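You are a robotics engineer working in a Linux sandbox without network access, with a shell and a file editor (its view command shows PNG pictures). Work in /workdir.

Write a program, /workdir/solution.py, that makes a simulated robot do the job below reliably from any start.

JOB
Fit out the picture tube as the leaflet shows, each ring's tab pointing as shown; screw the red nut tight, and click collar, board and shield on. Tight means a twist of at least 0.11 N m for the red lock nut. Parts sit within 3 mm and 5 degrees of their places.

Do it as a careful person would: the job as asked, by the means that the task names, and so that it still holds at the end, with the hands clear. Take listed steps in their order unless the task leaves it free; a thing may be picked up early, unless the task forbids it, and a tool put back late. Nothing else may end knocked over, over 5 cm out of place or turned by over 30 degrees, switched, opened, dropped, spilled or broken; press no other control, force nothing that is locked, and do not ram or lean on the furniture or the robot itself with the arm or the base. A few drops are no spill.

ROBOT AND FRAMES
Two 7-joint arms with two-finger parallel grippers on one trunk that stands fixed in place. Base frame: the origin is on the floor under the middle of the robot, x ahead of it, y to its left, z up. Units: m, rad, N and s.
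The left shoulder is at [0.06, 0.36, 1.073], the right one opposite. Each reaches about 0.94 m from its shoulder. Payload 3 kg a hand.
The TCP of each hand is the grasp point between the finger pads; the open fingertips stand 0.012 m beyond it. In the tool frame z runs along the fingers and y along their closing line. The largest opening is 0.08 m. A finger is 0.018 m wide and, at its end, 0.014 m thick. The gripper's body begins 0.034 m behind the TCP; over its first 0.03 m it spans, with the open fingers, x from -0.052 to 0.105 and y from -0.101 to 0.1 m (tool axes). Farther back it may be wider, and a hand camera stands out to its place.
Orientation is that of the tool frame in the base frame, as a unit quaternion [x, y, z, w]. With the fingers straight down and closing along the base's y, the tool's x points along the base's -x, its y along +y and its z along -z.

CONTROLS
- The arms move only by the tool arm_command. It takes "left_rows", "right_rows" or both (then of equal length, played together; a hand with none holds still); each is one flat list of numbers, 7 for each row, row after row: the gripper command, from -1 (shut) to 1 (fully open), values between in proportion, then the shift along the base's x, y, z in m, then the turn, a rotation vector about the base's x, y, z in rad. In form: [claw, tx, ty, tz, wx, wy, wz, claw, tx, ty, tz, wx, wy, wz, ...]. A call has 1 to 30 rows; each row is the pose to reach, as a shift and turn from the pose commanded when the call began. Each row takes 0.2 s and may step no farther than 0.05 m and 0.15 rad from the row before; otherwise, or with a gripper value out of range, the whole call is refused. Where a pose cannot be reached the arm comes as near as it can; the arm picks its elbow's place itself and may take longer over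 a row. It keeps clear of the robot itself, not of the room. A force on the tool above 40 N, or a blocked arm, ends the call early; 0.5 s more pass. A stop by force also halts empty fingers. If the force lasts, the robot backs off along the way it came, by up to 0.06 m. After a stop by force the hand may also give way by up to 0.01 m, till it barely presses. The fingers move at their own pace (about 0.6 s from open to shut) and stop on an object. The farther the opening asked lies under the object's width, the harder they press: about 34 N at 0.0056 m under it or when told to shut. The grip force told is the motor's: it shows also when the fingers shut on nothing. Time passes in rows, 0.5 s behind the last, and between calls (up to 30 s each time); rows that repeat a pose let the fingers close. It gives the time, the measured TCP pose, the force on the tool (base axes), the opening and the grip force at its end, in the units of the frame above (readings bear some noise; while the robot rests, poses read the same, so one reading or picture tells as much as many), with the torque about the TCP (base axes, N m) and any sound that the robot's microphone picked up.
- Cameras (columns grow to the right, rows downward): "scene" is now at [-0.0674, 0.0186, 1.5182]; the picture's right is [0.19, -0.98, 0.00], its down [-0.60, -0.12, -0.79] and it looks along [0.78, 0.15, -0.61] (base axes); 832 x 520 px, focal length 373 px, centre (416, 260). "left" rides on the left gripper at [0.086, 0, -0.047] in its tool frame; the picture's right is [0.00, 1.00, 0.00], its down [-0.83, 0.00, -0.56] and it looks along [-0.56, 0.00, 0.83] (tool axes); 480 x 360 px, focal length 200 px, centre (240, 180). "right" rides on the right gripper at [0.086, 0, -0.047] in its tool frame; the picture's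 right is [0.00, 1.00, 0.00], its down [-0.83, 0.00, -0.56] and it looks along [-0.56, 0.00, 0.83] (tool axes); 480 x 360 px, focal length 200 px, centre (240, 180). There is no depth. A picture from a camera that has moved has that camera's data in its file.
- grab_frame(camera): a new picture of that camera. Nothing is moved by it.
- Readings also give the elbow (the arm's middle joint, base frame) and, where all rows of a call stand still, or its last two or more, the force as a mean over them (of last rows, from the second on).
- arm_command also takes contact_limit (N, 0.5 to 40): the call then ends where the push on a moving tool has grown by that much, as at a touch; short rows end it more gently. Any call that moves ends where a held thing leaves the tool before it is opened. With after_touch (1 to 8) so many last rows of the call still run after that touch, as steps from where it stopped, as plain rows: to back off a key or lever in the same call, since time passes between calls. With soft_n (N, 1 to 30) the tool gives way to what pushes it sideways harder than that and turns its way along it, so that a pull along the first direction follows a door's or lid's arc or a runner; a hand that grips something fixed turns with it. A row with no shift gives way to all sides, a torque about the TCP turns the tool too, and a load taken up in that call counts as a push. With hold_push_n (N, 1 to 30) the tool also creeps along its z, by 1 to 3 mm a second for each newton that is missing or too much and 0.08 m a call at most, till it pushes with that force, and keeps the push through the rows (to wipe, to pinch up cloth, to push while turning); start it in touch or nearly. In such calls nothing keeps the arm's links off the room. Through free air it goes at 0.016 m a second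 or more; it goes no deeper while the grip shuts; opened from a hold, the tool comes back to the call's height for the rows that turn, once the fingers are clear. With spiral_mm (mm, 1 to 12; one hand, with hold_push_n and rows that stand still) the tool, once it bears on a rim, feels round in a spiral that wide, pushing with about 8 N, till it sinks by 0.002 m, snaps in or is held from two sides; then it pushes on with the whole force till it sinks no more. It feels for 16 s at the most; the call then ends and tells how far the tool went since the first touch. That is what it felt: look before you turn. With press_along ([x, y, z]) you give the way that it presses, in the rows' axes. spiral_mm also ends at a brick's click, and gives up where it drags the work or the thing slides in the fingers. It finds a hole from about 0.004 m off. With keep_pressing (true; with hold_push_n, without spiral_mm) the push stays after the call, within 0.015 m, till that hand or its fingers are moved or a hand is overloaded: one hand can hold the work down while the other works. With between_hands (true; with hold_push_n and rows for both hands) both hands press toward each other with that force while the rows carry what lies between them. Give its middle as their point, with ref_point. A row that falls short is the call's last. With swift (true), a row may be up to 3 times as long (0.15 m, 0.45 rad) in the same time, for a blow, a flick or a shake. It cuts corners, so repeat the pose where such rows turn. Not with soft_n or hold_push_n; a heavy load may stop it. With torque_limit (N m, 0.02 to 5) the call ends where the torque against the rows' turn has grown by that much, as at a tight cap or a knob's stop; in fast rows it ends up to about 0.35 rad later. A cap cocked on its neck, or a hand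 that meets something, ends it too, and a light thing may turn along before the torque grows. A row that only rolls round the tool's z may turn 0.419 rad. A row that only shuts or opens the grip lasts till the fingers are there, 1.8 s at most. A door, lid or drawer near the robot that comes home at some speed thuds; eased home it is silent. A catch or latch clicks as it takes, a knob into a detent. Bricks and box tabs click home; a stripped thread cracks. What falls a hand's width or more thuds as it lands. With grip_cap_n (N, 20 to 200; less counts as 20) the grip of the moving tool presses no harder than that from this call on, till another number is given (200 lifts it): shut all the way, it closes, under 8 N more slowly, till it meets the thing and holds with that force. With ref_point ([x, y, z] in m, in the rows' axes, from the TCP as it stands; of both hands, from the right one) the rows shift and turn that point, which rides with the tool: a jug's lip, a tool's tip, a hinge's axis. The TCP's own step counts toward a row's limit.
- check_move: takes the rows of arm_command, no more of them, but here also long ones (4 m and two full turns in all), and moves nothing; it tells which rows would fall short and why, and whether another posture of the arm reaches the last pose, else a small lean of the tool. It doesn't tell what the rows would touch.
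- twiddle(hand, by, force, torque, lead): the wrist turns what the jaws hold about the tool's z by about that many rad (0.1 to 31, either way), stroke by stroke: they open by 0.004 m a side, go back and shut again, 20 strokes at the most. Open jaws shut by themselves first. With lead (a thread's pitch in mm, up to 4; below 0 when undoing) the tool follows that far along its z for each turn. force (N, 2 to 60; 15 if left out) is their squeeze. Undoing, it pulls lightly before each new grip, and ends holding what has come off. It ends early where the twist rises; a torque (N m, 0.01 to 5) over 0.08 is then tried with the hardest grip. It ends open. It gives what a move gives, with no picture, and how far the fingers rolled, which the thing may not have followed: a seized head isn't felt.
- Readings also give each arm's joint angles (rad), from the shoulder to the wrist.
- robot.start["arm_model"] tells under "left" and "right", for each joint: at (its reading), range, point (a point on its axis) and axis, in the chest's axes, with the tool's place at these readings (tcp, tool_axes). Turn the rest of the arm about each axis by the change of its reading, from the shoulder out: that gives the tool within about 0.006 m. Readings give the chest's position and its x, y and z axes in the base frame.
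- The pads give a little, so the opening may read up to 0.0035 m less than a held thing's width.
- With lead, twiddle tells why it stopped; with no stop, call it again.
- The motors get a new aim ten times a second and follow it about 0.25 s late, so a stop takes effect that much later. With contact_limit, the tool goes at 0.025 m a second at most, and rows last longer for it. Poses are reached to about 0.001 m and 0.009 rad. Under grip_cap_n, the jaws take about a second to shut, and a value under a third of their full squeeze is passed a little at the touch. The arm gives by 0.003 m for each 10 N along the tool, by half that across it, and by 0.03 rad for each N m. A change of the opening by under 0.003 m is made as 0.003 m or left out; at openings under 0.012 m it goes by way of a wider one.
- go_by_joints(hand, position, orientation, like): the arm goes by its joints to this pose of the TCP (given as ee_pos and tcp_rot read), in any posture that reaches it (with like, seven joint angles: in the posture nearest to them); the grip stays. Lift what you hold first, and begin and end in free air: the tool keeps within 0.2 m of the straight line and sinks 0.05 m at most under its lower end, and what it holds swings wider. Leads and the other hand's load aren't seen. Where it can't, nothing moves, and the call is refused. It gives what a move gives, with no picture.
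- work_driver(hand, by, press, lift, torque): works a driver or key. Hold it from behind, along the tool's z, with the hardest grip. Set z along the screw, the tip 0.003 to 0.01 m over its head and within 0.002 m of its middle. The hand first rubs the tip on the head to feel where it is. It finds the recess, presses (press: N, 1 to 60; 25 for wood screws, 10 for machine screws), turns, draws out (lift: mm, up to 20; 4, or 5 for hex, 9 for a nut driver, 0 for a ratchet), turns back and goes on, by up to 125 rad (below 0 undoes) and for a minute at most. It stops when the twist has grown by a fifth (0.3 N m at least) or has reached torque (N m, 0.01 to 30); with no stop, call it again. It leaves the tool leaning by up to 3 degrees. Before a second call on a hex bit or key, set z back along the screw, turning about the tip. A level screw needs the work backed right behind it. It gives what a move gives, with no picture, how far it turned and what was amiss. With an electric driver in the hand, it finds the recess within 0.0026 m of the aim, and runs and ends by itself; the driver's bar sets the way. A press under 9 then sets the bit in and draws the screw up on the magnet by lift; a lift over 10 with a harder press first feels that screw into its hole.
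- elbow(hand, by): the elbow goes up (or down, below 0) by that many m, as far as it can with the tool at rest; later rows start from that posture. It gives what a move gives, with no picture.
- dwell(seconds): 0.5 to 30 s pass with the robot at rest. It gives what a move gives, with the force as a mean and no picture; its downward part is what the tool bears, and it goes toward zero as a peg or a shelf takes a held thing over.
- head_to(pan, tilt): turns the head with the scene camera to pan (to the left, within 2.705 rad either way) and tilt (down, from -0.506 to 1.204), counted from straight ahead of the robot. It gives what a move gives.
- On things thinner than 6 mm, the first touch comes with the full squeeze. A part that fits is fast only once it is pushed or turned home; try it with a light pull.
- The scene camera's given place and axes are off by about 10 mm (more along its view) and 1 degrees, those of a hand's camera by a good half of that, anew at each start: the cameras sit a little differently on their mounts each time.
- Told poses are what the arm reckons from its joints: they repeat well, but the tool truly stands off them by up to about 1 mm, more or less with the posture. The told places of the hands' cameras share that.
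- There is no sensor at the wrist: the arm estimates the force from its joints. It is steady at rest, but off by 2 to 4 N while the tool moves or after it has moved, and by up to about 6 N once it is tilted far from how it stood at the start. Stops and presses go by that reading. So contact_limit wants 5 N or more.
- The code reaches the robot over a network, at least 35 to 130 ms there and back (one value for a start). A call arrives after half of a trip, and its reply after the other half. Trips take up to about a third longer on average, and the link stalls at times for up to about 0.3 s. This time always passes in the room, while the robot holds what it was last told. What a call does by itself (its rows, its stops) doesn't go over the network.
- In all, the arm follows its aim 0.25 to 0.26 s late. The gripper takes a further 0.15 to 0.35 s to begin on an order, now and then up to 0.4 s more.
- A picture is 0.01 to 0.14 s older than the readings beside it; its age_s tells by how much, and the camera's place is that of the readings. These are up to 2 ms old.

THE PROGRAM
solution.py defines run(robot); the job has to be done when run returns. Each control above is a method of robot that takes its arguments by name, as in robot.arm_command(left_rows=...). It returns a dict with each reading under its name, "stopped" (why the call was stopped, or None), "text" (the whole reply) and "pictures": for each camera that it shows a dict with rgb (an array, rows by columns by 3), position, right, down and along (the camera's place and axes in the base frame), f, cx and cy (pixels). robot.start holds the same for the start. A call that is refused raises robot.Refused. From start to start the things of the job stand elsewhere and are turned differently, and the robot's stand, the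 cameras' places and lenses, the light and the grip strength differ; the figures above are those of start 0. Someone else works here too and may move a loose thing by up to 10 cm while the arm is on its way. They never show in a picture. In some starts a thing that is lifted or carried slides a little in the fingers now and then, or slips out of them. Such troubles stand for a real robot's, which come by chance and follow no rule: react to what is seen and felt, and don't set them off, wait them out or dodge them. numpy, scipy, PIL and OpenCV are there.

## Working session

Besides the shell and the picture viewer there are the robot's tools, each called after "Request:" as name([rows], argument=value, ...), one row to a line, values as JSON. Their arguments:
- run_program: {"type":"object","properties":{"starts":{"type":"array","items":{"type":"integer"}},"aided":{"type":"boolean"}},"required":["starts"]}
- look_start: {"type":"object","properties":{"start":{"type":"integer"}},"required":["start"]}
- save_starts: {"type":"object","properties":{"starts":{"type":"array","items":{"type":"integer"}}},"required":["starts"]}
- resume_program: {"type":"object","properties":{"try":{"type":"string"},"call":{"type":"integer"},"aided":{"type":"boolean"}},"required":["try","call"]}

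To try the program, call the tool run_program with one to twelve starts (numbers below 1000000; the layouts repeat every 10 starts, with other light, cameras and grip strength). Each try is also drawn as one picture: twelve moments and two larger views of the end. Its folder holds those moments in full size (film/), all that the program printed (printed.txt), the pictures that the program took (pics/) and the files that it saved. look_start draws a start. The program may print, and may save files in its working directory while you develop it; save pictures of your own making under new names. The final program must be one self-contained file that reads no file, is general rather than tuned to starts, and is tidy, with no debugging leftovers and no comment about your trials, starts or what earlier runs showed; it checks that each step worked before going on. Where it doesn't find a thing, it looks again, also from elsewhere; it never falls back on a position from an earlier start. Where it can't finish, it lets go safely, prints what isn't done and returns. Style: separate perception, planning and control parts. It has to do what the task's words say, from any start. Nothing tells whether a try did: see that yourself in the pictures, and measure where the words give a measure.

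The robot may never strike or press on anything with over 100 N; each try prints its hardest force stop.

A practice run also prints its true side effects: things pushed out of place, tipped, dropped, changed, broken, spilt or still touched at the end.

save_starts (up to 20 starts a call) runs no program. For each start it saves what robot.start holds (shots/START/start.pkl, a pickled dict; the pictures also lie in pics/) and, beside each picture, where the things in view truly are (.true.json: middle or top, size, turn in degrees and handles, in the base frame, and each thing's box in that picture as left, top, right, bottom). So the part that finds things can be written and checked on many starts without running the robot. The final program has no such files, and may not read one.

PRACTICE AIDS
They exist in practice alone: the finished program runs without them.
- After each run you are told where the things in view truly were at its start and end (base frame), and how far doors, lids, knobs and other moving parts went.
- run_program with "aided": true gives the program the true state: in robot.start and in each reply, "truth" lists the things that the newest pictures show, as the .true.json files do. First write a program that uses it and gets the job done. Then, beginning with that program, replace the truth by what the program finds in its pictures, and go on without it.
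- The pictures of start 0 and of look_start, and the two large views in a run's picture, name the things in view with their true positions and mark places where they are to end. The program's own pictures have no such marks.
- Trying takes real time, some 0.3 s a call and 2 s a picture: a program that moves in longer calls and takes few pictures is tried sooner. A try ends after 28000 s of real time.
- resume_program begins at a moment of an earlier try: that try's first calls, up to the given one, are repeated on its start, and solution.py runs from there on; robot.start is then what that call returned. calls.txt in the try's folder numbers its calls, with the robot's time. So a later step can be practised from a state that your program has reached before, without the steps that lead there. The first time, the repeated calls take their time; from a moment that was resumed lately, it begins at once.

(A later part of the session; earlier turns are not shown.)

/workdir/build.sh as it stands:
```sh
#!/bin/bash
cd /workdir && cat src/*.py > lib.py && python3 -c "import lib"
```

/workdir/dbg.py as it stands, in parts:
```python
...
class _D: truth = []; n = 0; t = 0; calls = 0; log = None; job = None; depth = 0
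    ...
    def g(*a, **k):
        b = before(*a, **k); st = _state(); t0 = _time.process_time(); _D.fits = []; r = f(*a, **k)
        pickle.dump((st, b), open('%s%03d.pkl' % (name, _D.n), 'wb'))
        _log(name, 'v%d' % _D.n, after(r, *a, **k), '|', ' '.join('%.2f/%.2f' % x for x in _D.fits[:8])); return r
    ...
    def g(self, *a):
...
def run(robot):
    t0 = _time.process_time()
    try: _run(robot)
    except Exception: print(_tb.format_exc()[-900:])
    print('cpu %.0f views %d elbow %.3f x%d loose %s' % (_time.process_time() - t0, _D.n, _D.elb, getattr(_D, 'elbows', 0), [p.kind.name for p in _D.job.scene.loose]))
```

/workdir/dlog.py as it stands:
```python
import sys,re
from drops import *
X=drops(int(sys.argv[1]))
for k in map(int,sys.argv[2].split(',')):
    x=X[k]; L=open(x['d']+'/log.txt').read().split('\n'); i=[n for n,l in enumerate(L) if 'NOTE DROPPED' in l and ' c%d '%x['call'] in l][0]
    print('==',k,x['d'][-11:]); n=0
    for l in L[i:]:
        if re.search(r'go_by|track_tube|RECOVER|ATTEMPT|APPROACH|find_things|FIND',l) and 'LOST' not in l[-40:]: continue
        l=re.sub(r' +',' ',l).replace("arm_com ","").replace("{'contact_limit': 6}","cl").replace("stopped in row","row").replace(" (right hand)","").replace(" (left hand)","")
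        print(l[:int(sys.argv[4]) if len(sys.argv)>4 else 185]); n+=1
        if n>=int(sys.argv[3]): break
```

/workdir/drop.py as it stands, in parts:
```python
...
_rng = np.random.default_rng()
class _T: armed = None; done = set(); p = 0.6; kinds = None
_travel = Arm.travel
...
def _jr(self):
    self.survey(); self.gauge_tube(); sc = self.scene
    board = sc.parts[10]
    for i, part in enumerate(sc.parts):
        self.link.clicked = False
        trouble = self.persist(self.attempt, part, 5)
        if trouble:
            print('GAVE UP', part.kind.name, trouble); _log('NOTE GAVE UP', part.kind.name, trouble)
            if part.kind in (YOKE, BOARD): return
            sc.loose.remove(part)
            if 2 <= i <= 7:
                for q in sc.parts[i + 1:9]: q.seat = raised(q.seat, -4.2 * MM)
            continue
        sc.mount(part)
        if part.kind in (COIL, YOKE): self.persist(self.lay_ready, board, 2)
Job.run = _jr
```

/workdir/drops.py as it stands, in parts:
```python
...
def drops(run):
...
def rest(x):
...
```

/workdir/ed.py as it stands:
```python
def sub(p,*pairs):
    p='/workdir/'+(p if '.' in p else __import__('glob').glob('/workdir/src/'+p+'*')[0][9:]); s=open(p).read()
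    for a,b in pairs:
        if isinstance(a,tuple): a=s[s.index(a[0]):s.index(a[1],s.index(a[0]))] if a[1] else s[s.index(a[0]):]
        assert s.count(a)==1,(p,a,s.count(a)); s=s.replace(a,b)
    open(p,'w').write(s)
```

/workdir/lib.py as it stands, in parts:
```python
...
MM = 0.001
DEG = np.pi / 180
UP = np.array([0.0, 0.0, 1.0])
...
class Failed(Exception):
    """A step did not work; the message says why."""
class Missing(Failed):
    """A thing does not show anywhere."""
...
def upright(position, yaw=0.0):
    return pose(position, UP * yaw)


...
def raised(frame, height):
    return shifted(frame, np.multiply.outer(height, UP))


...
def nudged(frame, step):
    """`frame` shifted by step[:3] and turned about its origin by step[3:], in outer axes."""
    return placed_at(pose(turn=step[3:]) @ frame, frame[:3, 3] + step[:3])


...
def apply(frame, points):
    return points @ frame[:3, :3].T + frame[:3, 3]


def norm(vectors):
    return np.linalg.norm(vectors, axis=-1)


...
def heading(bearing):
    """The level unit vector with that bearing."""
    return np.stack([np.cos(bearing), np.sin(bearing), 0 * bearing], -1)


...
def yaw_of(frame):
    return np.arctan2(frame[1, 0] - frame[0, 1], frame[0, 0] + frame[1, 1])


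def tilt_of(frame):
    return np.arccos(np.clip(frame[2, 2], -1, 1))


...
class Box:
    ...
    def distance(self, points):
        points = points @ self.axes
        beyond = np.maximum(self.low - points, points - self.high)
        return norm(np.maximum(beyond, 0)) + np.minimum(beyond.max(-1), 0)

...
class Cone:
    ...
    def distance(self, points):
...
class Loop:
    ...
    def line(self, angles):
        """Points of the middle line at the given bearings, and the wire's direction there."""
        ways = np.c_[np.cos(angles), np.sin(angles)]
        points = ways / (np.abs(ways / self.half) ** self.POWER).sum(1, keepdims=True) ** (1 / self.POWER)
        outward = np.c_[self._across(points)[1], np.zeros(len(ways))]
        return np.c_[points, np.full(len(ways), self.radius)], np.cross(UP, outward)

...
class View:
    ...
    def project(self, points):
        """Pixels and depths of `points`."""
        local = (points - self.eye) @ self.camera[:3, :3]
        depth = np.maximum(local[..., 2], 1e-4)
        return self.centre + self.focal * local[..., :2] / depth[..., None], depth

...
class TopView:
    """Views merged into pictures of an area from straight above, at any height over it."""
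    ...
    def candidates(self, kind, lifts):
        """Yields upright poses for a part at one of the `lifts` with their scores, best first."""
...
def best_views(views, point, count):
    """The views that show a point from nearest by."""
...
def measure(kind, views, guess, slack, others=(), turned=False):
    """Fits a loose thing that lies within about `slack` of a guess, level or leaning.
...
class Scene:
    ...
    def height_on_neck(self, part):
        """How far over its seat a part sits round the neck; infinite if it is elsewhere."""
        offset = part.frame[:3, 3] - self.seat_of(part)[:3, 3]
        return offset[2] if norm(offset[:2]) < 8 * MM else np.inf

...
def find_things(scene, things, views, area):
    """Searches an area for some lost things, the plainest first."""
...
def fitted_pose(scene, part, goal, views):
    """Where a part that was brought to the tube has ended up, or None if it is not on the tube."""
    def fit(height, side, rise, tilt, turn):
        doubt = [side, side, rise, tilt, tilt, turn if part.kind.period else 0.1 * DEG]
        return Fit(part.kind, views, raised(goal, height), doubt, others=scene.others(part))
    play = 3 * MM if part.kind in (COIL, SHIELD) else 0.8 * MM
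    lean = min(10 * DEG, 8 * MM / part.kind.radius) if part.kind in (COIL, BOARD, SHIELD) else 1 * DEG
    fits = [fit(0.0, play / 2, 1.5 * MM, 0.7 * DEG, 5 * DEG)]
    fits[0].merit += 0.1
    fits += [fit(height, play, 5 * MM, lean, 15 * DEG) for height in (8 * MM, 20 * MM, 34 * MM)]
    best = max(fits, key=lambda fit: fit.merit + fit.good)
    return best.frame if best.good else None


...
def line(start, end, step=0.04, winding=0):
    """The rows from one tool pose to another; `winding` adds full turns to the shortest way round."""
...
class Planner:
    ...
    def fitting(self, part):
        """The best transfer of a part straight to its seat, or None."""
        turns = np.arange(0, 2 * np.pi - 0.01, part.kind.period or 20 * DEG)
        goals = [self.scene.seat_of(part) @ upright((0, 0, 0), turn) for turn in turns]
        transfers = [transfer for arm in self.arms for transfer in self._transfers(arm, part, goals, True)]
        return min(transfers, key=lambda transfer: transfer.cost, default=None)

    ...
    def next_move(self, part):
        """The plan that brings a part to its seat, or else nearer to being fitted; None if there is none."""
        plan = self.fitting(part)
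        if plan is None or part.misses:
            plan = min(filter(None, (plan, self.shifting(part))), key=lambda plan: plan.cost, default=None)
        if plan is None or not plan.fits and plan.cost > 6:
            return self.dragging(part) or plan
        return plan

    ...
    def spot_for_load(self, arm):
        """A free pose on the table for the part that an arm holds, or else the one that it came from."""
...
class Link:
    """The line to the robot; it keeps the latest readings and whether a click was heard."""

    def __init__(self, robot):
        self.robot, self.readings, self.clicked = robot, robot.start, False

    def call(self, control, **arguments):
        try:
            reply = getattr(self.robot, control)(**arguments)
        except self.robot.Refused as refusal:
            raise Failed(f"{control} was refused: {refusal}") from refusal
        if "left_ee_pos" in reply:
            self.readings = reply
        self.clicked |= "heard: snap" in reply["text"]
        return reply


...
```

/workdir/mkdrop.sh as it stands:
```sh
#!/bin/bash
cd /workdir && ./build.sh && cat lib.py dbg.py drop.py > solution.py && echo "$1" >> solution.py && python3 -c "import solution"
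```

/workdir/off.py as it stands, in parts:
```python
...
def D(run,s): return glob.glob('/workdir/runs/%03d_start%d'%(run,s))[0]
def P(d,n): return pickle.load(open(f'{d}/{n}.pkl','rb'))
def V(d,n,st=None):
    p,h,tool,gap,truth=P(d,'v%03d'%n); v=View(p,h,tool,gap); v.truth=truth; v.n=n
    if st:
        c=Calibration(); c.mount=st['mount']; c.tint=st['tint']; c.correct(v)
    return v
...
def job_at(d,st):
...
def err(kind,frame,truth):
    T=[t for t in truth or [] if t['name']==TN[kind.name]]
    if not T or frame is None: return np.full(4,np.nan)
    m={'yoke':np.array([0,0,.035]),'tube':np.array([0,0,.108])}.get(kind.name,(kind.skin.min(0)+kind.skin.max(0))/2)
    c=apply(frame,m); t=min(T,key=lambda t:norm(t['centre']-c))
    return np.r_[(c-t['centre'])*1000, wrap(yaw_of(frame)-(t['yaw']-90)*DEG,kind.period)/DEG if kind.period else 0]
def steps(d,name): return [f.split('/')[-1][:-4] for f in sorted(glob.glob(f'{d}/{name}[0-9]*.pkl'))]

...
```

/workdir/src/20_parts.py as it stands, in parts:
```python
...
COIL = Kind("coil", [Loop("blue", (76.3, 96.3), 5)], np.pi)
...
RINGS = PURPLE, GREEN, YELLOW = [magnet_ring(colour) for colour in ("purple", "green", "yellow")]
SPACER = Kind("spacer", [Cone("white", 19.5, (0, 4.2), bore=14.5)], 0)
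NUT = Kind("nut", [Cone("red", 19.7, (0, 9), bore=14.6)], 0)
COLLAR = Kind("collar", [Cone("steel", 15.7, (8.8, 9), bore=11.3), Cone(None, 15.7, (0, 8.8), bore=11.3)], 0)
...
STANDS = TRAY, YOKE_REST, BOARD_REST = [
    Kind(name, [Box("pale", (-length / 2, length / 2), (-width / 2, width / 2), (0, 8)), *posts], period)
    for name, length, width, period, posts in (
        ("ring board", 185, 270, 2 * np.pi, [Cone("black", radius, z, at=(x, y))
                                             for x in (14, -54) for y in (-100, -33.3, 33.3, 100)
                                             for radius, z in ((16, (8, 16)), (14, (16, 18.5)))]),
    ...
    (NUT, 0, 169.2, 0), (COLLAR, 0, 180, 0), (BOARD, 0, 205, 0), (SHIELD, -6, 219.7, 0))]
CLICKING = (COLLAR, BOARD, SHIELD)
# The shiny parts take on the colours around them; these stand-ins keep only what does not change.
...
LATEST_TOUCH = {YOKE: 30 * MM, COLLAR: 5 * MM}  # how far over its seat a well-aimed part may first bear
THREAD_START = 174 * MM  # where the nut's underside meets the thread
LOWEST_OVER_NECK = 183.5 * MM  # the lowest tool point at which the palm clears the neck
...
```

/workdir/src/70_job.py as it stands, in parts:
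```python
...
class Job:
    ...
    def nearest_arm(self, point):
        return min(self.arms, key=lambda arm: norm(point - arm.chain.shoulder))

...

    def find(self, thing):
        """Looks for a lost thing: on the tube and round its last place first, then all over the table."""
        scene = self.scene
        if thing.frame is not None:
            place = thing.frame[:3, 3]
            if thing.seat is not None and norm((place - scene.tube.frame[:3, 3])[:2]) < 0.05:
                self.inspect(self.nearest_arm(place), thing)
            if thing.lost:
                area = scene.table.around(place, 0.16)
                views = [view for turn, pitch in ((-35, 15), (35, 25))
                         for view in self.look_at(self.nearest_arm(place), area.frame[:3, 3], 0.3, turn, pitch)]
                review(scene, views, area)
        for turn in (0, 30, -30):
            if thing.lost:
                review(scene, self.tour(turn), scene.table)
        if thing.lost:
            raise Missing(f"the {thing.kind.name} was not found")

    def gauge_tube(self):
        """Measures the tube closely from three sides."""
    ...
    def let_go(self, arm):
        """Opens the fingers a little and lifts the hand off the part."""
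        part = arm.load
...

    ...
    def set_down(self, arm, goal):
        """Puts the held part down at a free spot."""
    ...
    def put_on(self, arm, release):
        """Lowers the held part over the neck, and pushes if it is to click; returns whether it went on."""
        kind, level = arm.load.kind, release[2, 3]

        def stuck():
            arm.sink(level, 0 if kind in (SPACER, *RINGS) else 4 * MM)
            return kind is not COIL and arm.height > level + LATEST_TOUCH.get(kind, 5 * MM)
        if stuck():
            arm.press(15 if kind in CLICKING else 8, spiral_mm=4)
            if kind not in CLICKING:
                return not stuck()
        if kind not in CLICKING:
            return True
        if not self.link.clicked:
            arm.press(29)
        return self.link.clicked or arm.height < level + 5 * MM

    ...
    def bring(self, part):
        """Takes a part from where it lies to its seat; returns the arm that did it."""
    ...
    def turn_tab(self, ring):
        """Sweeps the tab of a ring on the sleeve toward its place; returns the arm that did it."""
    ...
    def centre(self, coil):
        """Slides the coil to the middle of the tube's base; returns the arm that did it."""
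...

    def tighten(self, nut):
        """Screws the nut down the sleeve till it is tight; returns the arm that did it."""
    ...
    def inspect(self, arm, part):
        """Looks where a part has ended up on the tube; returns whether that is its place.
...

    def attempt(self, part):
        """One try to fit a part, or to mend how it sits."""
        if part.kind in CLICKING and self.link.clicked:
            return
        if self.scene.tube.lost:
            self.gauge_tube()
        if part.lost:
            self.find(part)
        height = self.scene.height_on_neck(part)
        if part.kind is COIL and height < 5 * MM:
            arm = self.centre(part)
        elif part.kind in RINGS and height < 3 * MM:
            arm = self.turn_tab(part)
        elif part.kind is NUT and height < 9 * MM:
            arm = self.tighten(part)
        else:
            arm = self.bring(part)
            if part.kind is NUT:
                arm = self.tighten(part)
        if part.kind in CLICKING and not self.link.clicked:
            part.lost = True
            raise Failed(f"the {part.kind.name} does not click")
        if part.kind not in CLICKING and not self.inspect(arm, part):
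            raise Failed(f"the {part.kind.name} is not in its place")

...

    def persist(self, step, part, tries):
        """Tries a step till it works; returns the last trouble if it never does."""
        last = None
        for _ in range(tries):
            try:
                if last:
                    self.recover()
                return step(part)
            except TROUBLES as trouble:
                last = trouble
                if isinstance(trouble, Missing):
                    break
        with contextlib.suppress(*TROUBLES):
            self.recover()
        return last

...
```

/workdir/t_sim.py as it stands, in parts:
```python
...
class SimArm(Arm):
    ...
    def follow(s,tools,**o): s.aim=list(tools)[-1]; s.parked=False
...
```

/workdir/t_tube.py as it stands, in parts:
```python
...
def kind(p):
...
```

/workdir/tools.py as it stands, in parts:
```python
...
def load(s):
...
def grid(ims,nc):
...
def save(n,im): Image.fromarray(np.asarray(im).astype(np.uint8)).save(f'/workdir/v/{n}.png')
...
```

View /workdir/v/a.png

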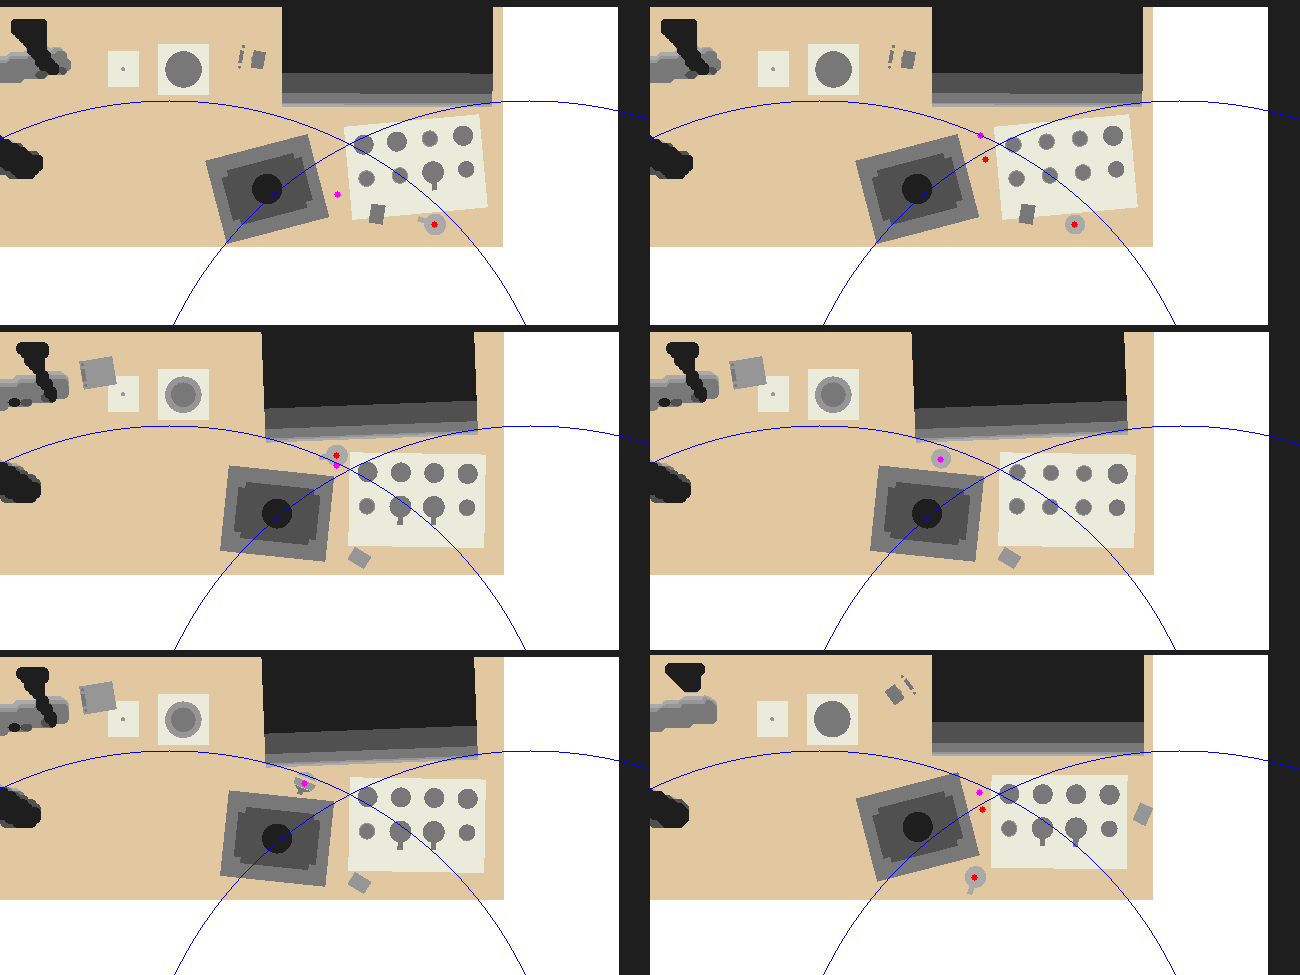

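```bash
cd /workdir; python3 dlog.py 31 8,15,2 14 200
```

```text
== 8 031_start11
 587 c333 NOTE DROPPED spacer row 10/12 [ 724. 194. 1130.] rel tube [ 3. 2. 270.]
 587 c333 FAILED the spacer was dropped
 589 c335 fitted_pose v98 spacer [726.4, 195.8, 1030.4] y177 t0 ERR [-0.6 -1.2 -4.5] yaw 0 tilt 26 off[-0.9 0.5 18.2 -0.1 -0.1 0. ] | 0.40/0.61 0.68/0.83 0.71/0.83 0.69/0.78
 594 c338 fitted_pose v99 spacer [726.9, 196.2, 1033.6] y177 t0 ERR [-0.1 -0.8 -1.3] yaw 0 tilt 26 off[-0.6 1. 21.4 -0. -0.1 -0. ] | 0.27/0.76 0.48/0.66 0.53/0.64 0.48/0.59
 599 c340 fitted_pose v100 spacer [726.6, 194.9, 1008.8] y177 t0 ERR [-0.5 -0.1 0.9] yaw 0 tilt 0 off[-0.9 0. -3.4 0.2 -0.5 0. ] | 0.40/0.81 0.47/0.52 0.46/0.53 0.49/0.53
 599 c340 FAILED the spacer is out of reach
 603 c342 fitted_pose v101 spacer [727.0, 195.0, 1008.2] y177 t0 ERR [-0. 0. 0.3] yaw 0 tilt 0 off[-0.5 0. -4. 0.1 -0.2 -0. ] | 0.34/0.76 0.51/0.40 0.60/0.42 0.55/0.44
 607 c344 fitted_pose v102 spacer [726.6, 195.1, 1008.4] y177 t0 ERR [-0.4 0.1 0.5] yaw 0 tilt 0 off[-0.7 -0. -3.8 0.1 -0.3 -0. ] | 0.49/0.82 0.55/0.45 0.55/0.47 0.53/0.44
 613 c347 fitted_pose v103 spacer [726.6, 195.1, 1008.4] y177 t0 ERR [-0.4 0.1 0.5] yaw 0 tilt 0 off[-0.8 0.1 -3.8 0.1 -0.3 0. ] | 0.44/0.81 0.46/0.43 0.47/0.41 0.51/0.44
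 613 c347 FAILED the spacer is out of reach
 617 c349 fitted_pose v104 spacer [726.9, 195.0, 1008.8] y177 t0 ERR [-0.1 -0. 0.9] yaw 0 tilt 0 off[-0.5 -0.1 -3.5 0.1 -0.2 -0. ] | 0.49/0.71 0.70/0.47 0.56/0.47 0.56/0.44
 621 c351 fitted_pose v105 spacer [726.6, 195.0, 1008.7] y177 t0 ERR [-0.4 -0. 0.8] yaw 0 tilt 0 off[-0.7 -0.1 -3.5 0. -0.3 -0. ] | 0.56/0.79 0.46/0.51 0.44/0.50 0.53/0.47
 626 c353 fitted_pose v106 spacer [726.6, 194.9, 1008.4] y177 t0 ERR [-0.4 -0.1 0.5] yaw 0 tilt 0 off[-0.8 -0. -3.8 0.1 -0.4 -0. ] | 0.51/0.80 0.48/0.48 0.48/0.46 0.48/0.48
 626 c353 FAILED the spacer is out of reach
== 15 031_start16
 372 c199 NOTE DROPPED spacer row 13/14 [ 647. 150. 1098.] rel tube [ 4. -1. 237.]
 372 c199 FAILED the spacer was dropped
 374 c201 fitted_pose v56 spacer [650.3, 150.1, 1009.5] y-175 t0 ERR [-0.7 0.1 1.6] yaw 0 tilt 0 off[-0.4 0.5 0.9 -0.1 -0. -0. ] | 0.63/0.98 0.70/0.98 0.61/0.80 0.62/0.64
 374 c201 FAILED the spacer is out of reach
 377 c203 fitted_pose v57 spacer [650.2, 150.0, 1009.5] y-175 t0 ERR [-0.8 0. 1.6] yaw 0 tilt 0 off[-0.3 0.2 0.8 0. -0. -0. ] | 0.68/1.00 0.70/1.00 0.66/0.98 0.54/0.70
 377 c203 FAILED the spacer is out of reach
 380 c205 fitted_pose v58 spacer [650.0, 150.1, 1009.6] y-175 t0 ERR [-1. 0.1 1.7] yaw 0 tilt 0 off[-0.4 0.4 0.9 -0. -0.1 -0. ] | 0.57/0.97 0.65/0.94 0.56/0.88 0.38/0.69
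 380 c205 FAILED the spacer is out of reach
 382 c207 fitted_pose v59 spacer [650.2, 150.1, 1009.3] y-175 t0 ERR [-0.8 0.1 1.4] yaw 0 tilt 0 off[-0.4 0.2 0.7 -0. -0. -0. ] | 0.70/1.00 0.65/1.00 0.57/0.95 0.49/0.68
 382 c207 FAILED the spacer is out of reach
 385 c208 NOTE GAVE UP spacer the spacer is out of reach
 398 c214 confirm v61 green ring [656.8, -104.0, 876.5] y-178 t0 ERR [-0.7 -0.2 0.6] yaw -0 tilt 0 | 0.83/0.93 0.85/0.93 0.77/0.94 0.77/0.94
 398 c214 TAKE green ring left yaw 225 lean 18 cost 0.6 goal [0.651, 0.15, 1.009]
 403 c217 l cl [658.8, -102.4, 888.0] F [1.7, 2.2, 1.5] gap 0.057 J3 0.009 []
== 2 /031_start1
 551 c322 NOTE DROPPED spacer row 9/10 [ 731. 199. 1097.] rel tube [ -1. -3. 237.]
 551 c322 FAILED the spacer was dropped
 552 c324 fitted_pose v82 spacer [729.5, 196.2, 1020.1] y177 t0 ERR [ 0.5 0.2 -0.8] yaw 0 tilt 0 off[-0.4 -0.1 -0.4 0. -0.1 -0. ] | 0.75/0.73 0.74/0.74 0.77/0.79 0.69/0.63
 559 c328 confirm v84 spacer [729.4, 195.5, 1022.3] y176 t10 ERR [ 0.4 -0.8 1.4] yaw 0 tilt 0 | 0.76/0.88 0.80/0.90 0.78/0.81 0.78/0.88
 574 c334 confirm v86 spacer [729.5, 195.6, 1021.2] y175 t0 ERR [ 0.5 -0.4 0.3] yaw 0 tilt 0 | 0.79/0.80 0.79/0.85 0.81/0.80 0.80/0.78
 582 c338 confirm v88 spacer [729.5, 195.6, 1021.3] y177 t0 ERR [ 0.5 -0.4 0.4] yaw 0 tilt 0 | 0.69/0.84 0.72/0.84 0.75/0.82 0.75/0.83
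 582 c338 TAKE spacer left yaw 75 lean -32 cost 2.1 goal [0.729, 0.195, 1.021]
 590 c343 l cl [730.4, 200.5, 1031.3] F [0.3, 1.5, 2.5] gap 0.0529 J3 0.115 []
 594 c347 held_pose v89 spacer [729.4, 196.2, 1067.6] y177 t3 ERR [-1.6 -1.9 -1.3] yaw 0 tilt 1 d[ 0.6 -0.1 0.2 0.4 3.2 -0.3] | 0.55/0.65 0.56/0.85
 594 c347 LINE_UP
 595 c349 held_pose v90 spacer [729.5, 194.9, 1086.6] y177 t2 ERR [-1.5 -2.1 -0.3] yaw 0 tilt 3 d[-0.5 -0. -0.2 0.2 -1.6 -0.1] | 0.38/0.58 0.42/0.70
 598 c352 PUT_ON
 602 c353 l cl [731.2, 200.1, 1052.9] F [0.7, 3.9, 0.3] gap 0.0411 J3 0.089 ['row 15: TOUCH']
 604 c354 l cl [730.8, 200.4, 1043.4] F [2.0, 4.4, 0.6] gap 0.0411 J3 0.091 []
```

```bash
cd /workdir; cat > x.py <<'EOF'
from off import *
d=D(31,11); ims=[]
for n in (98,99,100,101,102,103):
    st=P(d,'fitted_pose%03d'%n)[0]; v=V(d,n,st); j=job_at(d,st); c=v.project(apply(j.scene.tube.frame,0.172*UP))[0].astype(int)
    im=np.uint8(v.rgb*255) if v.rgb.dtype!=np.uint8 else v.rgb
    im=np.pad(im,((70,70),(70,70),(0,0)))[c[1]:c[1]+140,c[0]:c[0]+140]; ims.append(cv2.resize(im,None,fx=2.5,fy=2.5,interpolation=cv2.INTER_CUBIC))
save('a',grid(ims,3))
EOF
python3 x.py
```

```text
(no output)
```

View /workdir/v/a.png

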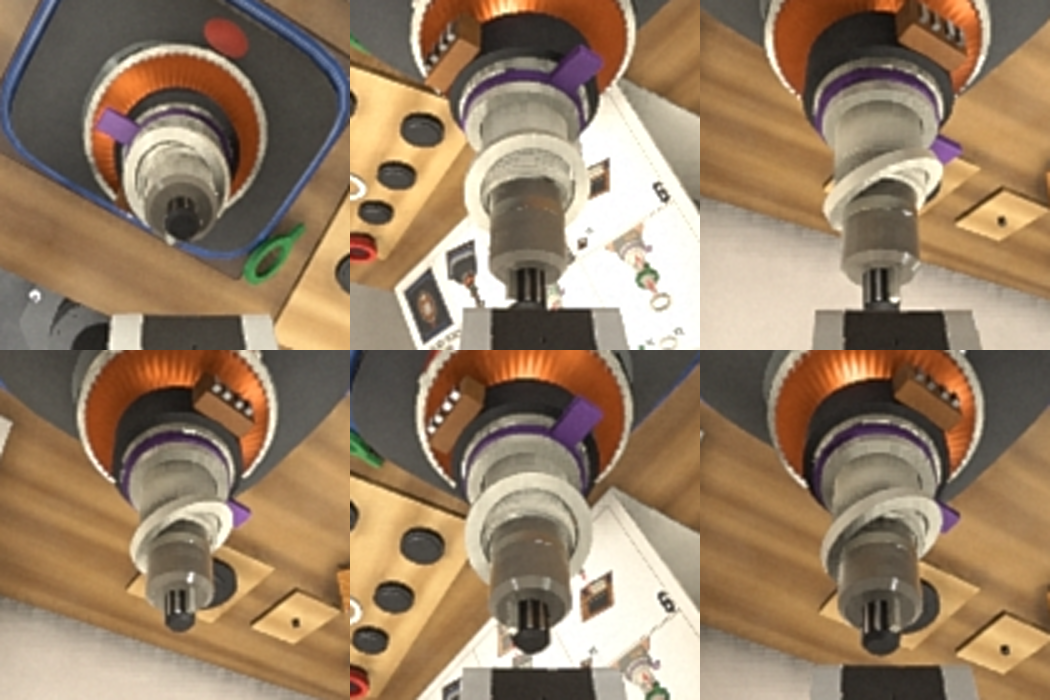

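```bash
cd /workdir; cat > /tmp/e1.py <<'EOF'
from ed import sub
sub('20',('''CLICKING = (COLLAR''','''THIN = (*RINGS, SPACER)
CLICKING = (COLLAR'''))
sub('54',('''        plan = self.fitting(part)
        if plan is None or part.misses:''','''        if part.kind in THIN and self.scene.height_on_neck(part) < DOWN:
            return None
        plan = self.fitting(part)
        if plan is None or part.misses:'''))
sub('20',('''THREAD_START =''','''DOWN = 5.5 * MM  # a ring that is nearer to its seat cannot be gripped apart from those below
THREAD_START ='''))
sub('42',('''    best = max(fits, key=lambda fit: fit.merit + fit.good)''','''    if part.kind in THIN:  # it may hang askew on the sleeve's top
        fits.append(fit(THREAD_START - part.seat[2, 3], 2 * MM, 2 * MM, 15 * DEG, 15 * DEG))
        fits[-1].merit -= 0.1
    best = max(fits, key=lambda fit: fit.merit + fit.good)'''))
sub('60',('''    """The line to the robot; it keeps the latest readings and whether a click was heard."""''',
'''    """The line to the robot; it keeps the latest readings, and whether a part has clicked or come tight (`fast`)."""'''),
('self.robot, self.readings, self.clicked =','self.robot, self.readings, self.fast ='),
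('''        self.clicked |= "heard: snap" in reply["text"]''','''        self.fast |= "heard: snap" in reply["text"] or "rose to the torque" in reply["text"]'''))
s=open('/workdir/src/70_job.py').read().replace('link.clicked','link.fast').replace('kind in (SPACER, *RINGS)','kind in THIN'); open('/workdir/src/70_job.py','w').write(s)
sub('70',(('    def attempt(self, part):','    def persist('),'''    def work_on(self, part):
        """Fits a part, or mends how it sits; returns the arm that is over it afterwards."""
        height = self.scene.height_on_neck(part)
        if part.kind is COIL and height < 5 * MM:
            return self.centre(part)
        if part.kind in RINGS and height < DOWN:
            return self.turn_tab(part)
        if part.kind is SPACER and height < DOWN:
            return self.nearest_arm(part.frame[:3, 3])
        if part.kind is NUT:
            if height > 9 * MM and not self.link.fast:
                self.bring(part)
            return self.tighten(part)
        return self.bring(part)

    def attempt(self, part):
        """One try to get a part into its place."""
        if part.kind in CLICKING and self.link.fast:
            return
        if self.scene.tube.lost:
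            self.gauge_tube()
        if part.lost and not self.link.fast and self.find(part) and part.kind not in (NUT, *CLICKING):
            return
        arm = self.work_on(part)
        if part.kind in CLICKING and not self.link.fast:
            part.lost = True
            raise Failed(f"the {part.kind.name} does not click")
        if part.kind not in CLICKING and not self.inspect(arm, part):
            raise Failed(f"the {part.kind.name} is not in its place")

    def recover(self):
        """Frees the hands after a step that failed; a part that is caught on the neck is left there."""
        for arm in self.arms:
            if not arm.parked:
                caught = arm.follow(line(arm.aim, raised(arm.aim, 0.04), 0.004), contact_limit=15)
                if caught and arm.load is not None:
                    arm.load.frame = arm.tool @ arm.grip
                    if self.scene.height_on_neck(arm.load) < 0.03:
                        arm.load.lost = True
                        self.let_go(arm)
            if arm.load is not None:
                self.set_down(arm, self.planner.spot_for_load(arm))

'''),
(('    def find(self, thing):','            if thing.lost:\n                area'),'''    def find(self, thing):
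        """Looks for a lost thing: on the tube and round its last place first, then all over the table.

        Returns whether it has turned up in its seat.
        """
        scene = self.scene
        if thing.frame is not None:
            place = thing.frame[:3, 3]
            near_neck = thing.seat is not None and norm((place - scene.tube.frame[:3, 3])[:2]) < 0.05
            if near_neck and self.inspect(self.nearest_arm(place), thing):
                return True
'''),
('''            raise Missing(f"the {thing.kind.name} was not found")
''','''            raise Missing(f"the {thing.kind.name} was not found")
        return False
'''))
EOF
python3 - < /tmp/e1.py; sed -i 's/link\.clicked/link.fast/g' drop.py mkres.py t_sim.py; ./build.sh; cat > x.py <<'EOF'
from drops import *
X=drops(31); ims=[]
for k in (6,31,30,45):
    st,i,vs,t=rest(X[k]); print(k,t)
    for v in best_views(vs,np.array(t['centre']),2):
        c=v.project(np.array(t['centre']))[0].astype(int); im=np.uint8(v.rgb*255) if v.rgb.dtype!=np.uint8 else v.rgb
        r=45; im=np.pad(im,((r,r),(r,r),(0,0)))[c[1]:c[1]+2*r,c[0]:c[0]+2*r]; ims.append(cv2.resize(im,(300,300),interpolation=cv2.INTER_CUBIC))
save('a',grid(ims,4))
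EOF
python3 x.py
```

```text
6 {'name': 'green magnet ring', 'centre': [0.666, 0.081, 0.874], 'size': [0.042, 0.057, 0.004], 'yaw': 53.0, 'tilt': 42, 'foot_top_z': [0.851, 0.897]}
31 {'name': 'deflection yoke', 'centre': [0.622, 0.407, 0.888], 'size': [0.085, 0.086, 0.082], 'yaw': 44.0, 'tilt': 113, 'foot_top_z': [0.817, 0.96]}
30 {'name': 'tin shield', 'centre': [0.838, -0.161, 0.879], 'size': [0.038, 0.028, 0.014], 'yaw': -2.0, 'tilt': 125, 'foot_top_z': [0.86, 0.899]}
45 {'name': 'tin shield', 'centre': [0.84, -0.057, 0.88], 'size': [0.038, 0.028, 0.014], 'yaw': -180.0, 'tilt': 121, 'foot_top_z': [0.86, 0.9]}
```

View /workdir/v/a.png

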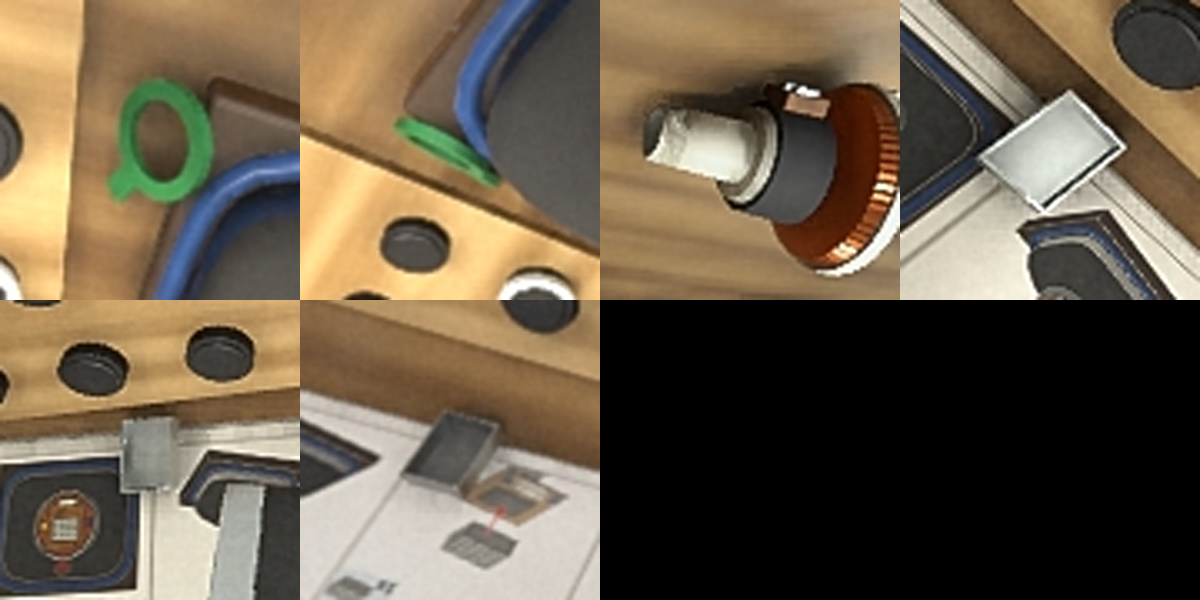

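```bash
cd /workdir; grep -h "NOTE DROPPED" runs/031_start*/log.txt | awk '{$1="";$2="";print}' | sed 's/NOTE DROPPED//' | tr -s ' ' | cut -c1-75 | paste - - | column -t -s$'\t'; grep -h -B12 "NOTE DROPPED shield" runs/031_start{5,9}/log.txt | grep -E "TAKE|confirm" | cut -c1-150
```

```text
1474 c700   confirm v172 shield [622.7, -217.7, 867.1] y81 t19 ERR [-0.5  0.2  0.6] yaw 1 tilt 19 | 0.49/0.41 0.68/0.65 0.57/0.55 0.72/0.92
1474 c700  TAKE shield right yaw 90 lean -18 cost 7.1 goal [0.695, 0.137, 1.08]
1234 c579   confirm v141 shield [579.8, 54.1, 859.3] y63 t0 ERR [ 0.8  1.2 -0.9] yaw -0 tilt 0 | 0.70/0.90 0.70/0.90 0.69/0.92 0.71/0.93
1234 c579  TAKE shield left yaw 180 lean 0 cost 1.1 goal [0.729, 0.167, 1.079]bash: column: command not found
```

```bash
cd /workdir; grep -h "NOTE DROPPED" runs/031_start*/log.txt | sed 's/.*NOTE DROPPED//; s/rel tube.*//' | tr -s ' ' | paste - - - | cut -c1-170
```

```text
 spacer row 4/15 [ 726. -93. 1097.] 	 spacer row 11/12 [ 728. 195. 1097.] 	 spacer row 9/10 [ 731. 199. 1097.] 
 collar row 3/16 [ 678. -171. 1092.] 	 coil row 12/13 [ 649. 145. 1142.] 	 spacer row 4/14 [ 720. -89. 1130.] 
 green ring row 7/13 [ 700. 53. 1130.] 	 yellow ring row 2/17 [ 676. -111. 1052.] 	 spacer row 10/12 [ 724. 194. 1130.] 
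 nut row 2/15 [ 739. -163. 1052.] 	 coil row 1/17 [750. 461. 995.] 	 spacer row 10/14 [ 710. 56. 1130.] 
 spacer row 12/13 [ 692. 132. 1097.] 	 coil row 6/22 [ 725. 325. 1190.] 	 purple ring row 17/18 [ 653. 148. 1097.] 
 spacer row 13/14 [ 647. 150. 1098.] 	 green ring row 3/13 [ 646. -92. 1091.] 	 spacer row 2/13 [ 706. -92. 1032.] 
 yellow ring row 5/19 [ 656. -145. 1131.] 	 spacer row 6/11 [ 681. 43. 1131.] 	 nut row 19/21 [ 644. 144. 1126.] 
 yoke row 4/14 [ 672. 402. 1156.] 	 spacer row 8/13 [ 712. 26. 1130.] 	 green ring row 14/17 [ 693. 109. 1130.] 
 spacer row 6/14 [ 749. -94. 1130.] 	 yellow ring row 13/29 [ 689. -57. 1130.] 	 spacer row 4/14 [ 624. -67. 1054.] 
 nut row 5/12 [ 741. -92. 1027.] 	 collar row 2/12 [ 704. -205. 992.] 	 board row 13/16 [ 705. 168. 1130.] 
 shield row 18/33 [ 695. -61. 1122.] 	 yoke row 15/18 [ 653. 172. 1190.] 	 coil row 6/13 [ 654. -84. 1131.] 
 yoke row 1/44 [ 801. -229. 1062.] 	 purple ring row 2/19 [ 490. -432. 1051.] 	 spacer row 6/15 [ 486. -515. 1130.] 
 green ring row 2/13 [ 444. -481. 1051.] 	 spacer row 1/13 [ 491. -529. 1012.] 	 yellow ring row 11/17 [ 538. -381. 1130.] 
 spacer row 8/12 [ 655. -235. 1130.] 	 nut row 5/16 [ 422. -592. 1130.] 	 coil row 8/13 [ 617. 249. 1134.] 
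 yoke row 13/21 [ 749. 252. 1189.] 	 spacer row 6/13 [ 724. -10. 1129.] 	 spacer row 1/11 [ 735. -23. 1012.] 
 shield row 14/18 [ 712. 100. 1143.] 		
```

```bash
cd /workdir; cat > /tmp/e1.py <<'EOF'
from ed import sub
sub('34',('''    lifts = (4 * MM, 16 * MM) if kind.height < 10 * MM and kind is not COIL else (0.0,)
    fits, scores = [], []
''','''    small = kind.height < 10 * MM and kind is not COIL
    lifts = (4 * MM, 16 * MM) if small else (0.0,)
    fits, scores = [], []
'''),
('''    return sorted((fit for fit in fits if fit.good), key=lambda fit: -fit.merit)[:count]
''','''    if small and sum(fit.merit > PLAIN for fit in fits) < count:
        fits[:3] = [fit if fit.merit > PLAIN else steeply_leaning(fit, area.level) for fit in fits[:3]]
    return sorted((fit for fit in fits if fit.good), key=lambda fit: -fit.merit)[:count]
'''),
('''def search(kind''','''def steeply_leaning(fit, level):
    """A poor fit of a small part, or else a plain one in which the part leans steeply on something."""
    start = upright(np.r_[fit.frame[:2, 3], level + 0.014], yaw_of(fit.frame))
    fits = [measure(fit.kind, fit.views, nudged(start, np.r_[0, 0, 0, 42 * DEG * heading(bearing * DEG)]), 5 * MM,
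                    fit.others, turned=True) for bearing in range(0, 360, 45)]
    return max([fit, *(other for other in fits if other.merit > PLAIN)], key=lambda fit: fit.merit)


def search(kind'''),
('''class Area:''','''PLAIN = 1.15  # the merit of a fit that leaves no doubt


class Area:'''))
EOF
python3 - < /tmp/e1.py; ./build.sh; cat > x.py <<'EOF'
from drops import *
import time
X=drops(31)
for k,x in enumerate(X):
    if k%2!=int(sys.argv[1]) or x['name'] in('coil','yoke','board','shield'): continue
    for f in x['ft'][:2]:
        st,(ns,ar,_)=P(x['d'],'find_things%03d'%f[1]); j=job_at(x['d'],st); sc=j.scene; part=sc.loose[0]
        if part.kind.name!=x['name']: part=[p for p in sc.loose if p.kind.name==x['name']][0]
        vs=[V(x['d'],n,st) for n in ns]; t0=time.time(); known=[t for t in sc.things if not t.lost]
        F=search(part.kind,vs,Area(*ar),known,[t for t in known if t.kind not in STANDS and t.kind is not COIL])
        T=[t for v in vs for t in v.truth or []]
        print(k,x['name'],len(ns),['%.2f t%d %s'%(g.merit,tilt_of(g.frame)/DEG,err(part.kind,g.frame,T).round()) for g in F],'%.0fs'%(time.time()-t0),flush=True)
        if F: break
EOF
export OMP_NUM_THREADS=1; (python3 x.py 0 > /tmp/a.txt 2>&1 &  python3 x.py 1 > /tmp/b.txt 2>&1; wait); sort -n /tmp/a.txt /tmp/b.txt
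```

```text
0 spacer 2 ['1.56 t0 [-0.  0.  1.  0.]'] 0s
3 collar 2 ['1.60 t24 [-1. -0.  1.  0.]'] 0s
5 spacer 2 ['1.61 t0 [ 0. -1.  0.  0.]'] 0s
6 green ring 2 [] 9s
6 green ring 8 [] 7s
7 yellow ring 2 ['1.48 t17 [ 1. -0. -0.  2.]'] 0s
9 nut 2 ['1.53 t18 [ 0.  0. -1.  0.]'] 0s
11 spacer 2 [] 2s
11 spacer 8 ['1.48 t22 [-1.  1.  0.  0.]'] 0s
16 green ring 2 ['1.70 t19 [-0. -0. -0. -1.]'] 0s
17 spacer 2 ['1.55 t16 [ 0.  0. -0.  0.]'] 0s
18 yellow ring 2 ['1.63 t18 [-0.  0. -0. -2.]'] 0s
19 spacer 2 ['0.79 t17 [ 88. 110.  12.   0.]'] 4s
20 nut 2 ['1.37 t2 [-5. -6. 16.  0.]'] 0s
22 spacer 2 ['1.13 t0 [-6.  1. 10.  0.]'] 2s
23 green ring 2 ['1.60 t22 [  -6.    3.    5. -179.]'] 0s
24 spacer 2 ['1.51 t0 [ 0. -1.  0.  0.]'] 1s
25 yellow ring 2 ['1.70 t17 [-0. -1.  2.  1.]'] 1s
26 spacer 2 ['1.83 t0 [ 0. -0.  1.  0.]'] 0s
27 nut 2 ['1.70 t15 [-0. -0.  1.  0.]'] 0s
28 collar 2 ['1.64 t15 [-1. -1.  2.  0.]'] 0s
34 purple ring 2 ['1.59 t0 [-1. -0.  0. -0.]'] 0s
35 spacer 2 ['1.73 t16 [-1. -0.  0.  0.]'] 0s
36 green ring 2 ['1.63 t0 [-1. -0.  1.  0.]'] 0s
37 spacer 2 ['1.73 t16 [-1. -0.  0.  0.]'] 0s
38 yellow ring 2 ['1.58 t11 [  -1.    0.    0. -179.]'] 1s
40 nut 2 ['1.28 t0 [-1.  1. -0.  0.]'] 0s
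43 spacer 2 ['1.65 t0 [ 1. -0. -0.  0.]'] 0s
44 spacer 2 ['1.65 t0 [-0.  0.  2.  0.]'] 1s
```

```bash
cd /workdir; python3 dlog.py 31 20,22 6 170; cat > x.py <<'EOF'
from drops import *
X=drops(31); x=X[6]; f=x['ft'][0]
st,(ns,ar,_)=P(x['d'],'find_things%03d'%f[1]); j=job_at(x['d'],st); sc=j.scene; part=sc.loose[0]
vs=[V(x['d'],n,st) for n in ns]; known=[t for t in sc.things if not t.lost]; T=[t for v in vs for t in v.truth or []]
for n,(fr,s) in zip(range(3),TopView(vs,Area(*ar),2*MM).candidates(part.kind,(4*MM,16*MM))):
    print(fr[:3,3],s,[ (b.kind.name,b.distance(apply(fr,part.kind.skin)).min()) for b in known if b.distance(apply(fr,part.kind.skin)).min()<0])
    start=upright(np.r_[fr[:2,3],sc.table.level+0.014],yaw_of(fr))
    if n==0:
      for b in range(0,360,45):
        g=measure(part.kind,vs,nudged(start,np.r_[0,0,0,42*DEG*heading(b*DEG)]),5*MM,known,turned=True); print(b,'%.2f %.2f t%d'%(g.score,g.support,tilt_of(g.frame)/DEG),err(part.kind,g.frame,T).round())
EOF
python3 x.py
```

```text
== 20 031_start16
1312 c722 NOTE DROPPED nut row 19/21 [ 644. 144. 1126.] rel tube [ 7. 5. 265.]
1312 c722 FAILED the nut was dropped
1314 c724 fitted_pose v192 nut [650.5, 150.4, 1038.8] y-175 t0 ERR [-0.4 0.4 0.3] yaw 0 tilt 2 off[ 0.3 0.5 30. -0.1 0.3 0. ] | 0.00/0.51 0.62/0.81 0.61/0.83 0.63/0.85
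1324 c729 fitted_pose v193 nut [650.4, 150.7, 1039.7] y-175 t1 ERR [-0.4 0.8 1.2] yaw 0 tilt 2 off[ 0.5 0.5 30.9 -0.6 1.1 -0. ] | -0.07/0.66 0.76/0.84 0.76/0.85 0.77/0.84
1332 c732 fitted_pose v194 nut [650.6, 150.2, 1039.3] y-175 t1 ERR [-0.2 0.3 0.8] yaw 0 tilt 2 off[ 0.8 0.3 30.6 -0.8 1.2 0. ] | -0.06/0.53 0.78/0.84 0.78/0.83 0.78/0.83
1343 c737 confirm v196 nut [651.1, 150.6, 1039.2] y177 t0 ERR [0.2 0.6 0.7] yaw 0 tilt 2 | 0.86/0.81 0.85/0.89 0.80/0.82 0.82/0.82
== 22 /031_start5
 306 c163 NOTE DROPPED spacer row 8/13 [ 712. 26. 1130.] rel tube [103. 30. 270.]
 306 c163 FAILED the spacer was dropped
 307 c165 fitted_pose v47 spacer None off | 0.15/0.04 0.18/0.45 0.27/0.28 0.32/0.48
 314 c168 fitted_pose v48 spacer None off | 0.33/0.19 0.37/0.28 0.48/0.27 0.43/0.22
 320 c171 fitted_pose v49 spacer None off | 0.39/0.24 0.45/0.29 0.51/0.23 0.46/0.24
 345 c184 confirm v53 spacer [689.5, 23.9, 870.0] y-3 t0 ERR [-6.5 0.9 10.1] yaw 0 tilt 180 LOST | 0.59/0.76 0.60/0.61
[0.66 0.09 0.86] 0.34724197 [('tube', np.float64(-0.008136880410247405))]
0 0.75 0.83 t42 [-0. -0. -0.  7.]
45 0.75 0.83 t42 [-0. -0. -0.  7.]
90 0.75 0.82 t42 [-0. -0. -0.  7.]
135 0.52 0.56 t0 [-1.  3. -8.  7.]
180 0.52 0.56 t0 [-1.  3. -8.  7.]
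225 0.52 0.56 t0 [-1.  3. -8.  7.]
270 0.52 0.56 t0 [-1.  3. -8.  7.]
315 0.77 0.81 t42 [-0. -0. -0.  7.]
[0.68 0.06 0.86] 0.21644339 [('ring board', np.float64(-0.0029965037998288466))]
[0.7  0.08 0.86] 0.16231291 [('tube', np.float64(-0.008190065052156914))]
```

```bash
cd /workdir; cat > /tmp/e1.py <<'EOF'
from ed import sub
sub('34',('''        if any(body.distance(apply(frame, kind.skin)).min() < -2 * MM or
''','''        if any((body.distance(apply(frame, kind.skin)) < -2 * MM).mean() > 0.4 * small or
'''))
sub('42',('''    part.lost = not fit.good or moved > 12 * MM''','''    part.lost = not fit.good or moved > (25 if fit.merit > PLAIN else 12) * MM'''))
sub('40',('''        self.seat, self.lost, self.views, self.misses, self.inspections = seat, True, [], [], 0''',
'''        self.seat, self.lost, self.views = seat, True, []
        self.misses, self.searches, self.inspections = [], 0, 0'''))
sub('70',('''        scene = self.scene
        if thing.frame is not None:
            place''','''        scene = self.scene
        thing.searches += 1
        if thing.frame is not None:
            place'''),
('''            if thing.lost:
                area''','''            if thing.lost and thing.searches % 3:
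                area'''),
('''        """Looks for a lost thing: on the tube and round its last place first, then all over the table.

        Returns''','''        """Looks for a lost thing: on the tube and round its last place first, then all over the table.

        Now and then its last place is passed over, lest something there be taken for it again and again.
        Returns'''))
EOF
python3 - < /tmp/e1.py; ./build.sh; cat > x.py <<'EOF'
"survey regression: find_things on the survey views of a run"
from off import *
import sys,time
for d in sorted(glob.glob('runs/%s_start*'%sys.argv[1])):
    try: st,(ns,ar,_)=P(d,steps(d,'find_things')[0])
    except Exception: continue
    j=job_at(d,st); sc=j.scene; vs=[V(d,n,st) for n in ns]; t0=time.time(); find_things(sc,sc.things,vs,Area(*ar)); T=[t for v in vs for t in v.truth or []]
    old=P(d,steps(d,'track_tube')[0])[0]['frames']; new=[t.frame for t in [sc.tube,sc.stands[0],*sc.parts]]
    print(d[-11:],'%.0fs'%(time.time()-t0),[t.kind.name for t in sc.things if t.lost],[ (k,round(norm(a[:3,3]-b[:3,3])*1000)) for k,(a,b) in enumerate(zip(old,new)) if a is not None and b is not None and norm(a[:3,3]-b[:3,3])>0.002],flush=True)
EOF
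cp x.py t_survey.py; export OMP_NUM_THREADS=1; (python3 x.py 030 > /tmp/a.txt 2>&1 &  python3 x.py 031 > /tmp/b.txt 2>&1; wait); cat /tmp/a.txt /tmp/b.txt
```

```text
030_start50 22s [] [(5, 134), (7, 134)]
030_start51 20s [] []
030_start52 26s [] []
030_start53 27s [] [(5, 67), (7, 66), (13, 3)]
030_start54 22s [] []
030_start56 22s [] [(5, 66), (7, 134), (9, 67)]
030_start57 23s [] [(3, 4)]
030_start58 21s [] [(5, 67), (7, 67)]
030_start59 20s [] []
/031_start1 22s [] []
031_start11 20s [] [(7, 67), (9, 67)]
031_start15 24s [] [(3, 4)]
031_start16 24s [] [(5, 133), (7, 67), (9, 67)]
/031_start5 24s [] [(5, 67), (7, 67), (13, 4)]
/031_start6 24s ['board rest'] [(5, 67), (7, 134), (9, 67)]
/031_start7 29s [] []
/031_start9 21s [] []
```

```bash
cd /workdir; sed -i "s/\[p.kind.name for p in _D.job.scene.loose\]))/[p.kind.name for p in _D.job.scene.loose] if _D.job.scene else None))/" dbg.py; sed -i 's/    for i, part in enumerate(sc.parts):/    for i, part in enumerate(sc.parts[:_T.last + 1]):/; s/kinds = None/kinds = None; last = 11/; s/        if part.kind in (COIL, YOKE): self.persist(self.lay_ready, board, 2)/        if part.kind in (COIL, YOKE) and _T.last > 9: self.persist(self.lay_ready, board, 2)/' drop.py; ./mkdrop.sh "_T.p=0.8; _T.last=9; _T.kinds=['purple ring','green ring','yellow ring','spacer','nut','collar']"; python3 t_sim.py "[0,7]" "[0]" tube
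```

```text
L0 s0  ok 25s yok:l>0.5 coi:l0.6 boa:drag boa:l>2.7 yok:l1.0 nut:r>1.3 boa:l0.1 shi:r>2.2 shi:l1.3
L7 s0  ok 20s coi:r0.8 boa:r>4.0 yok:r1.4 boa:r0.1 shi:r6.1
```

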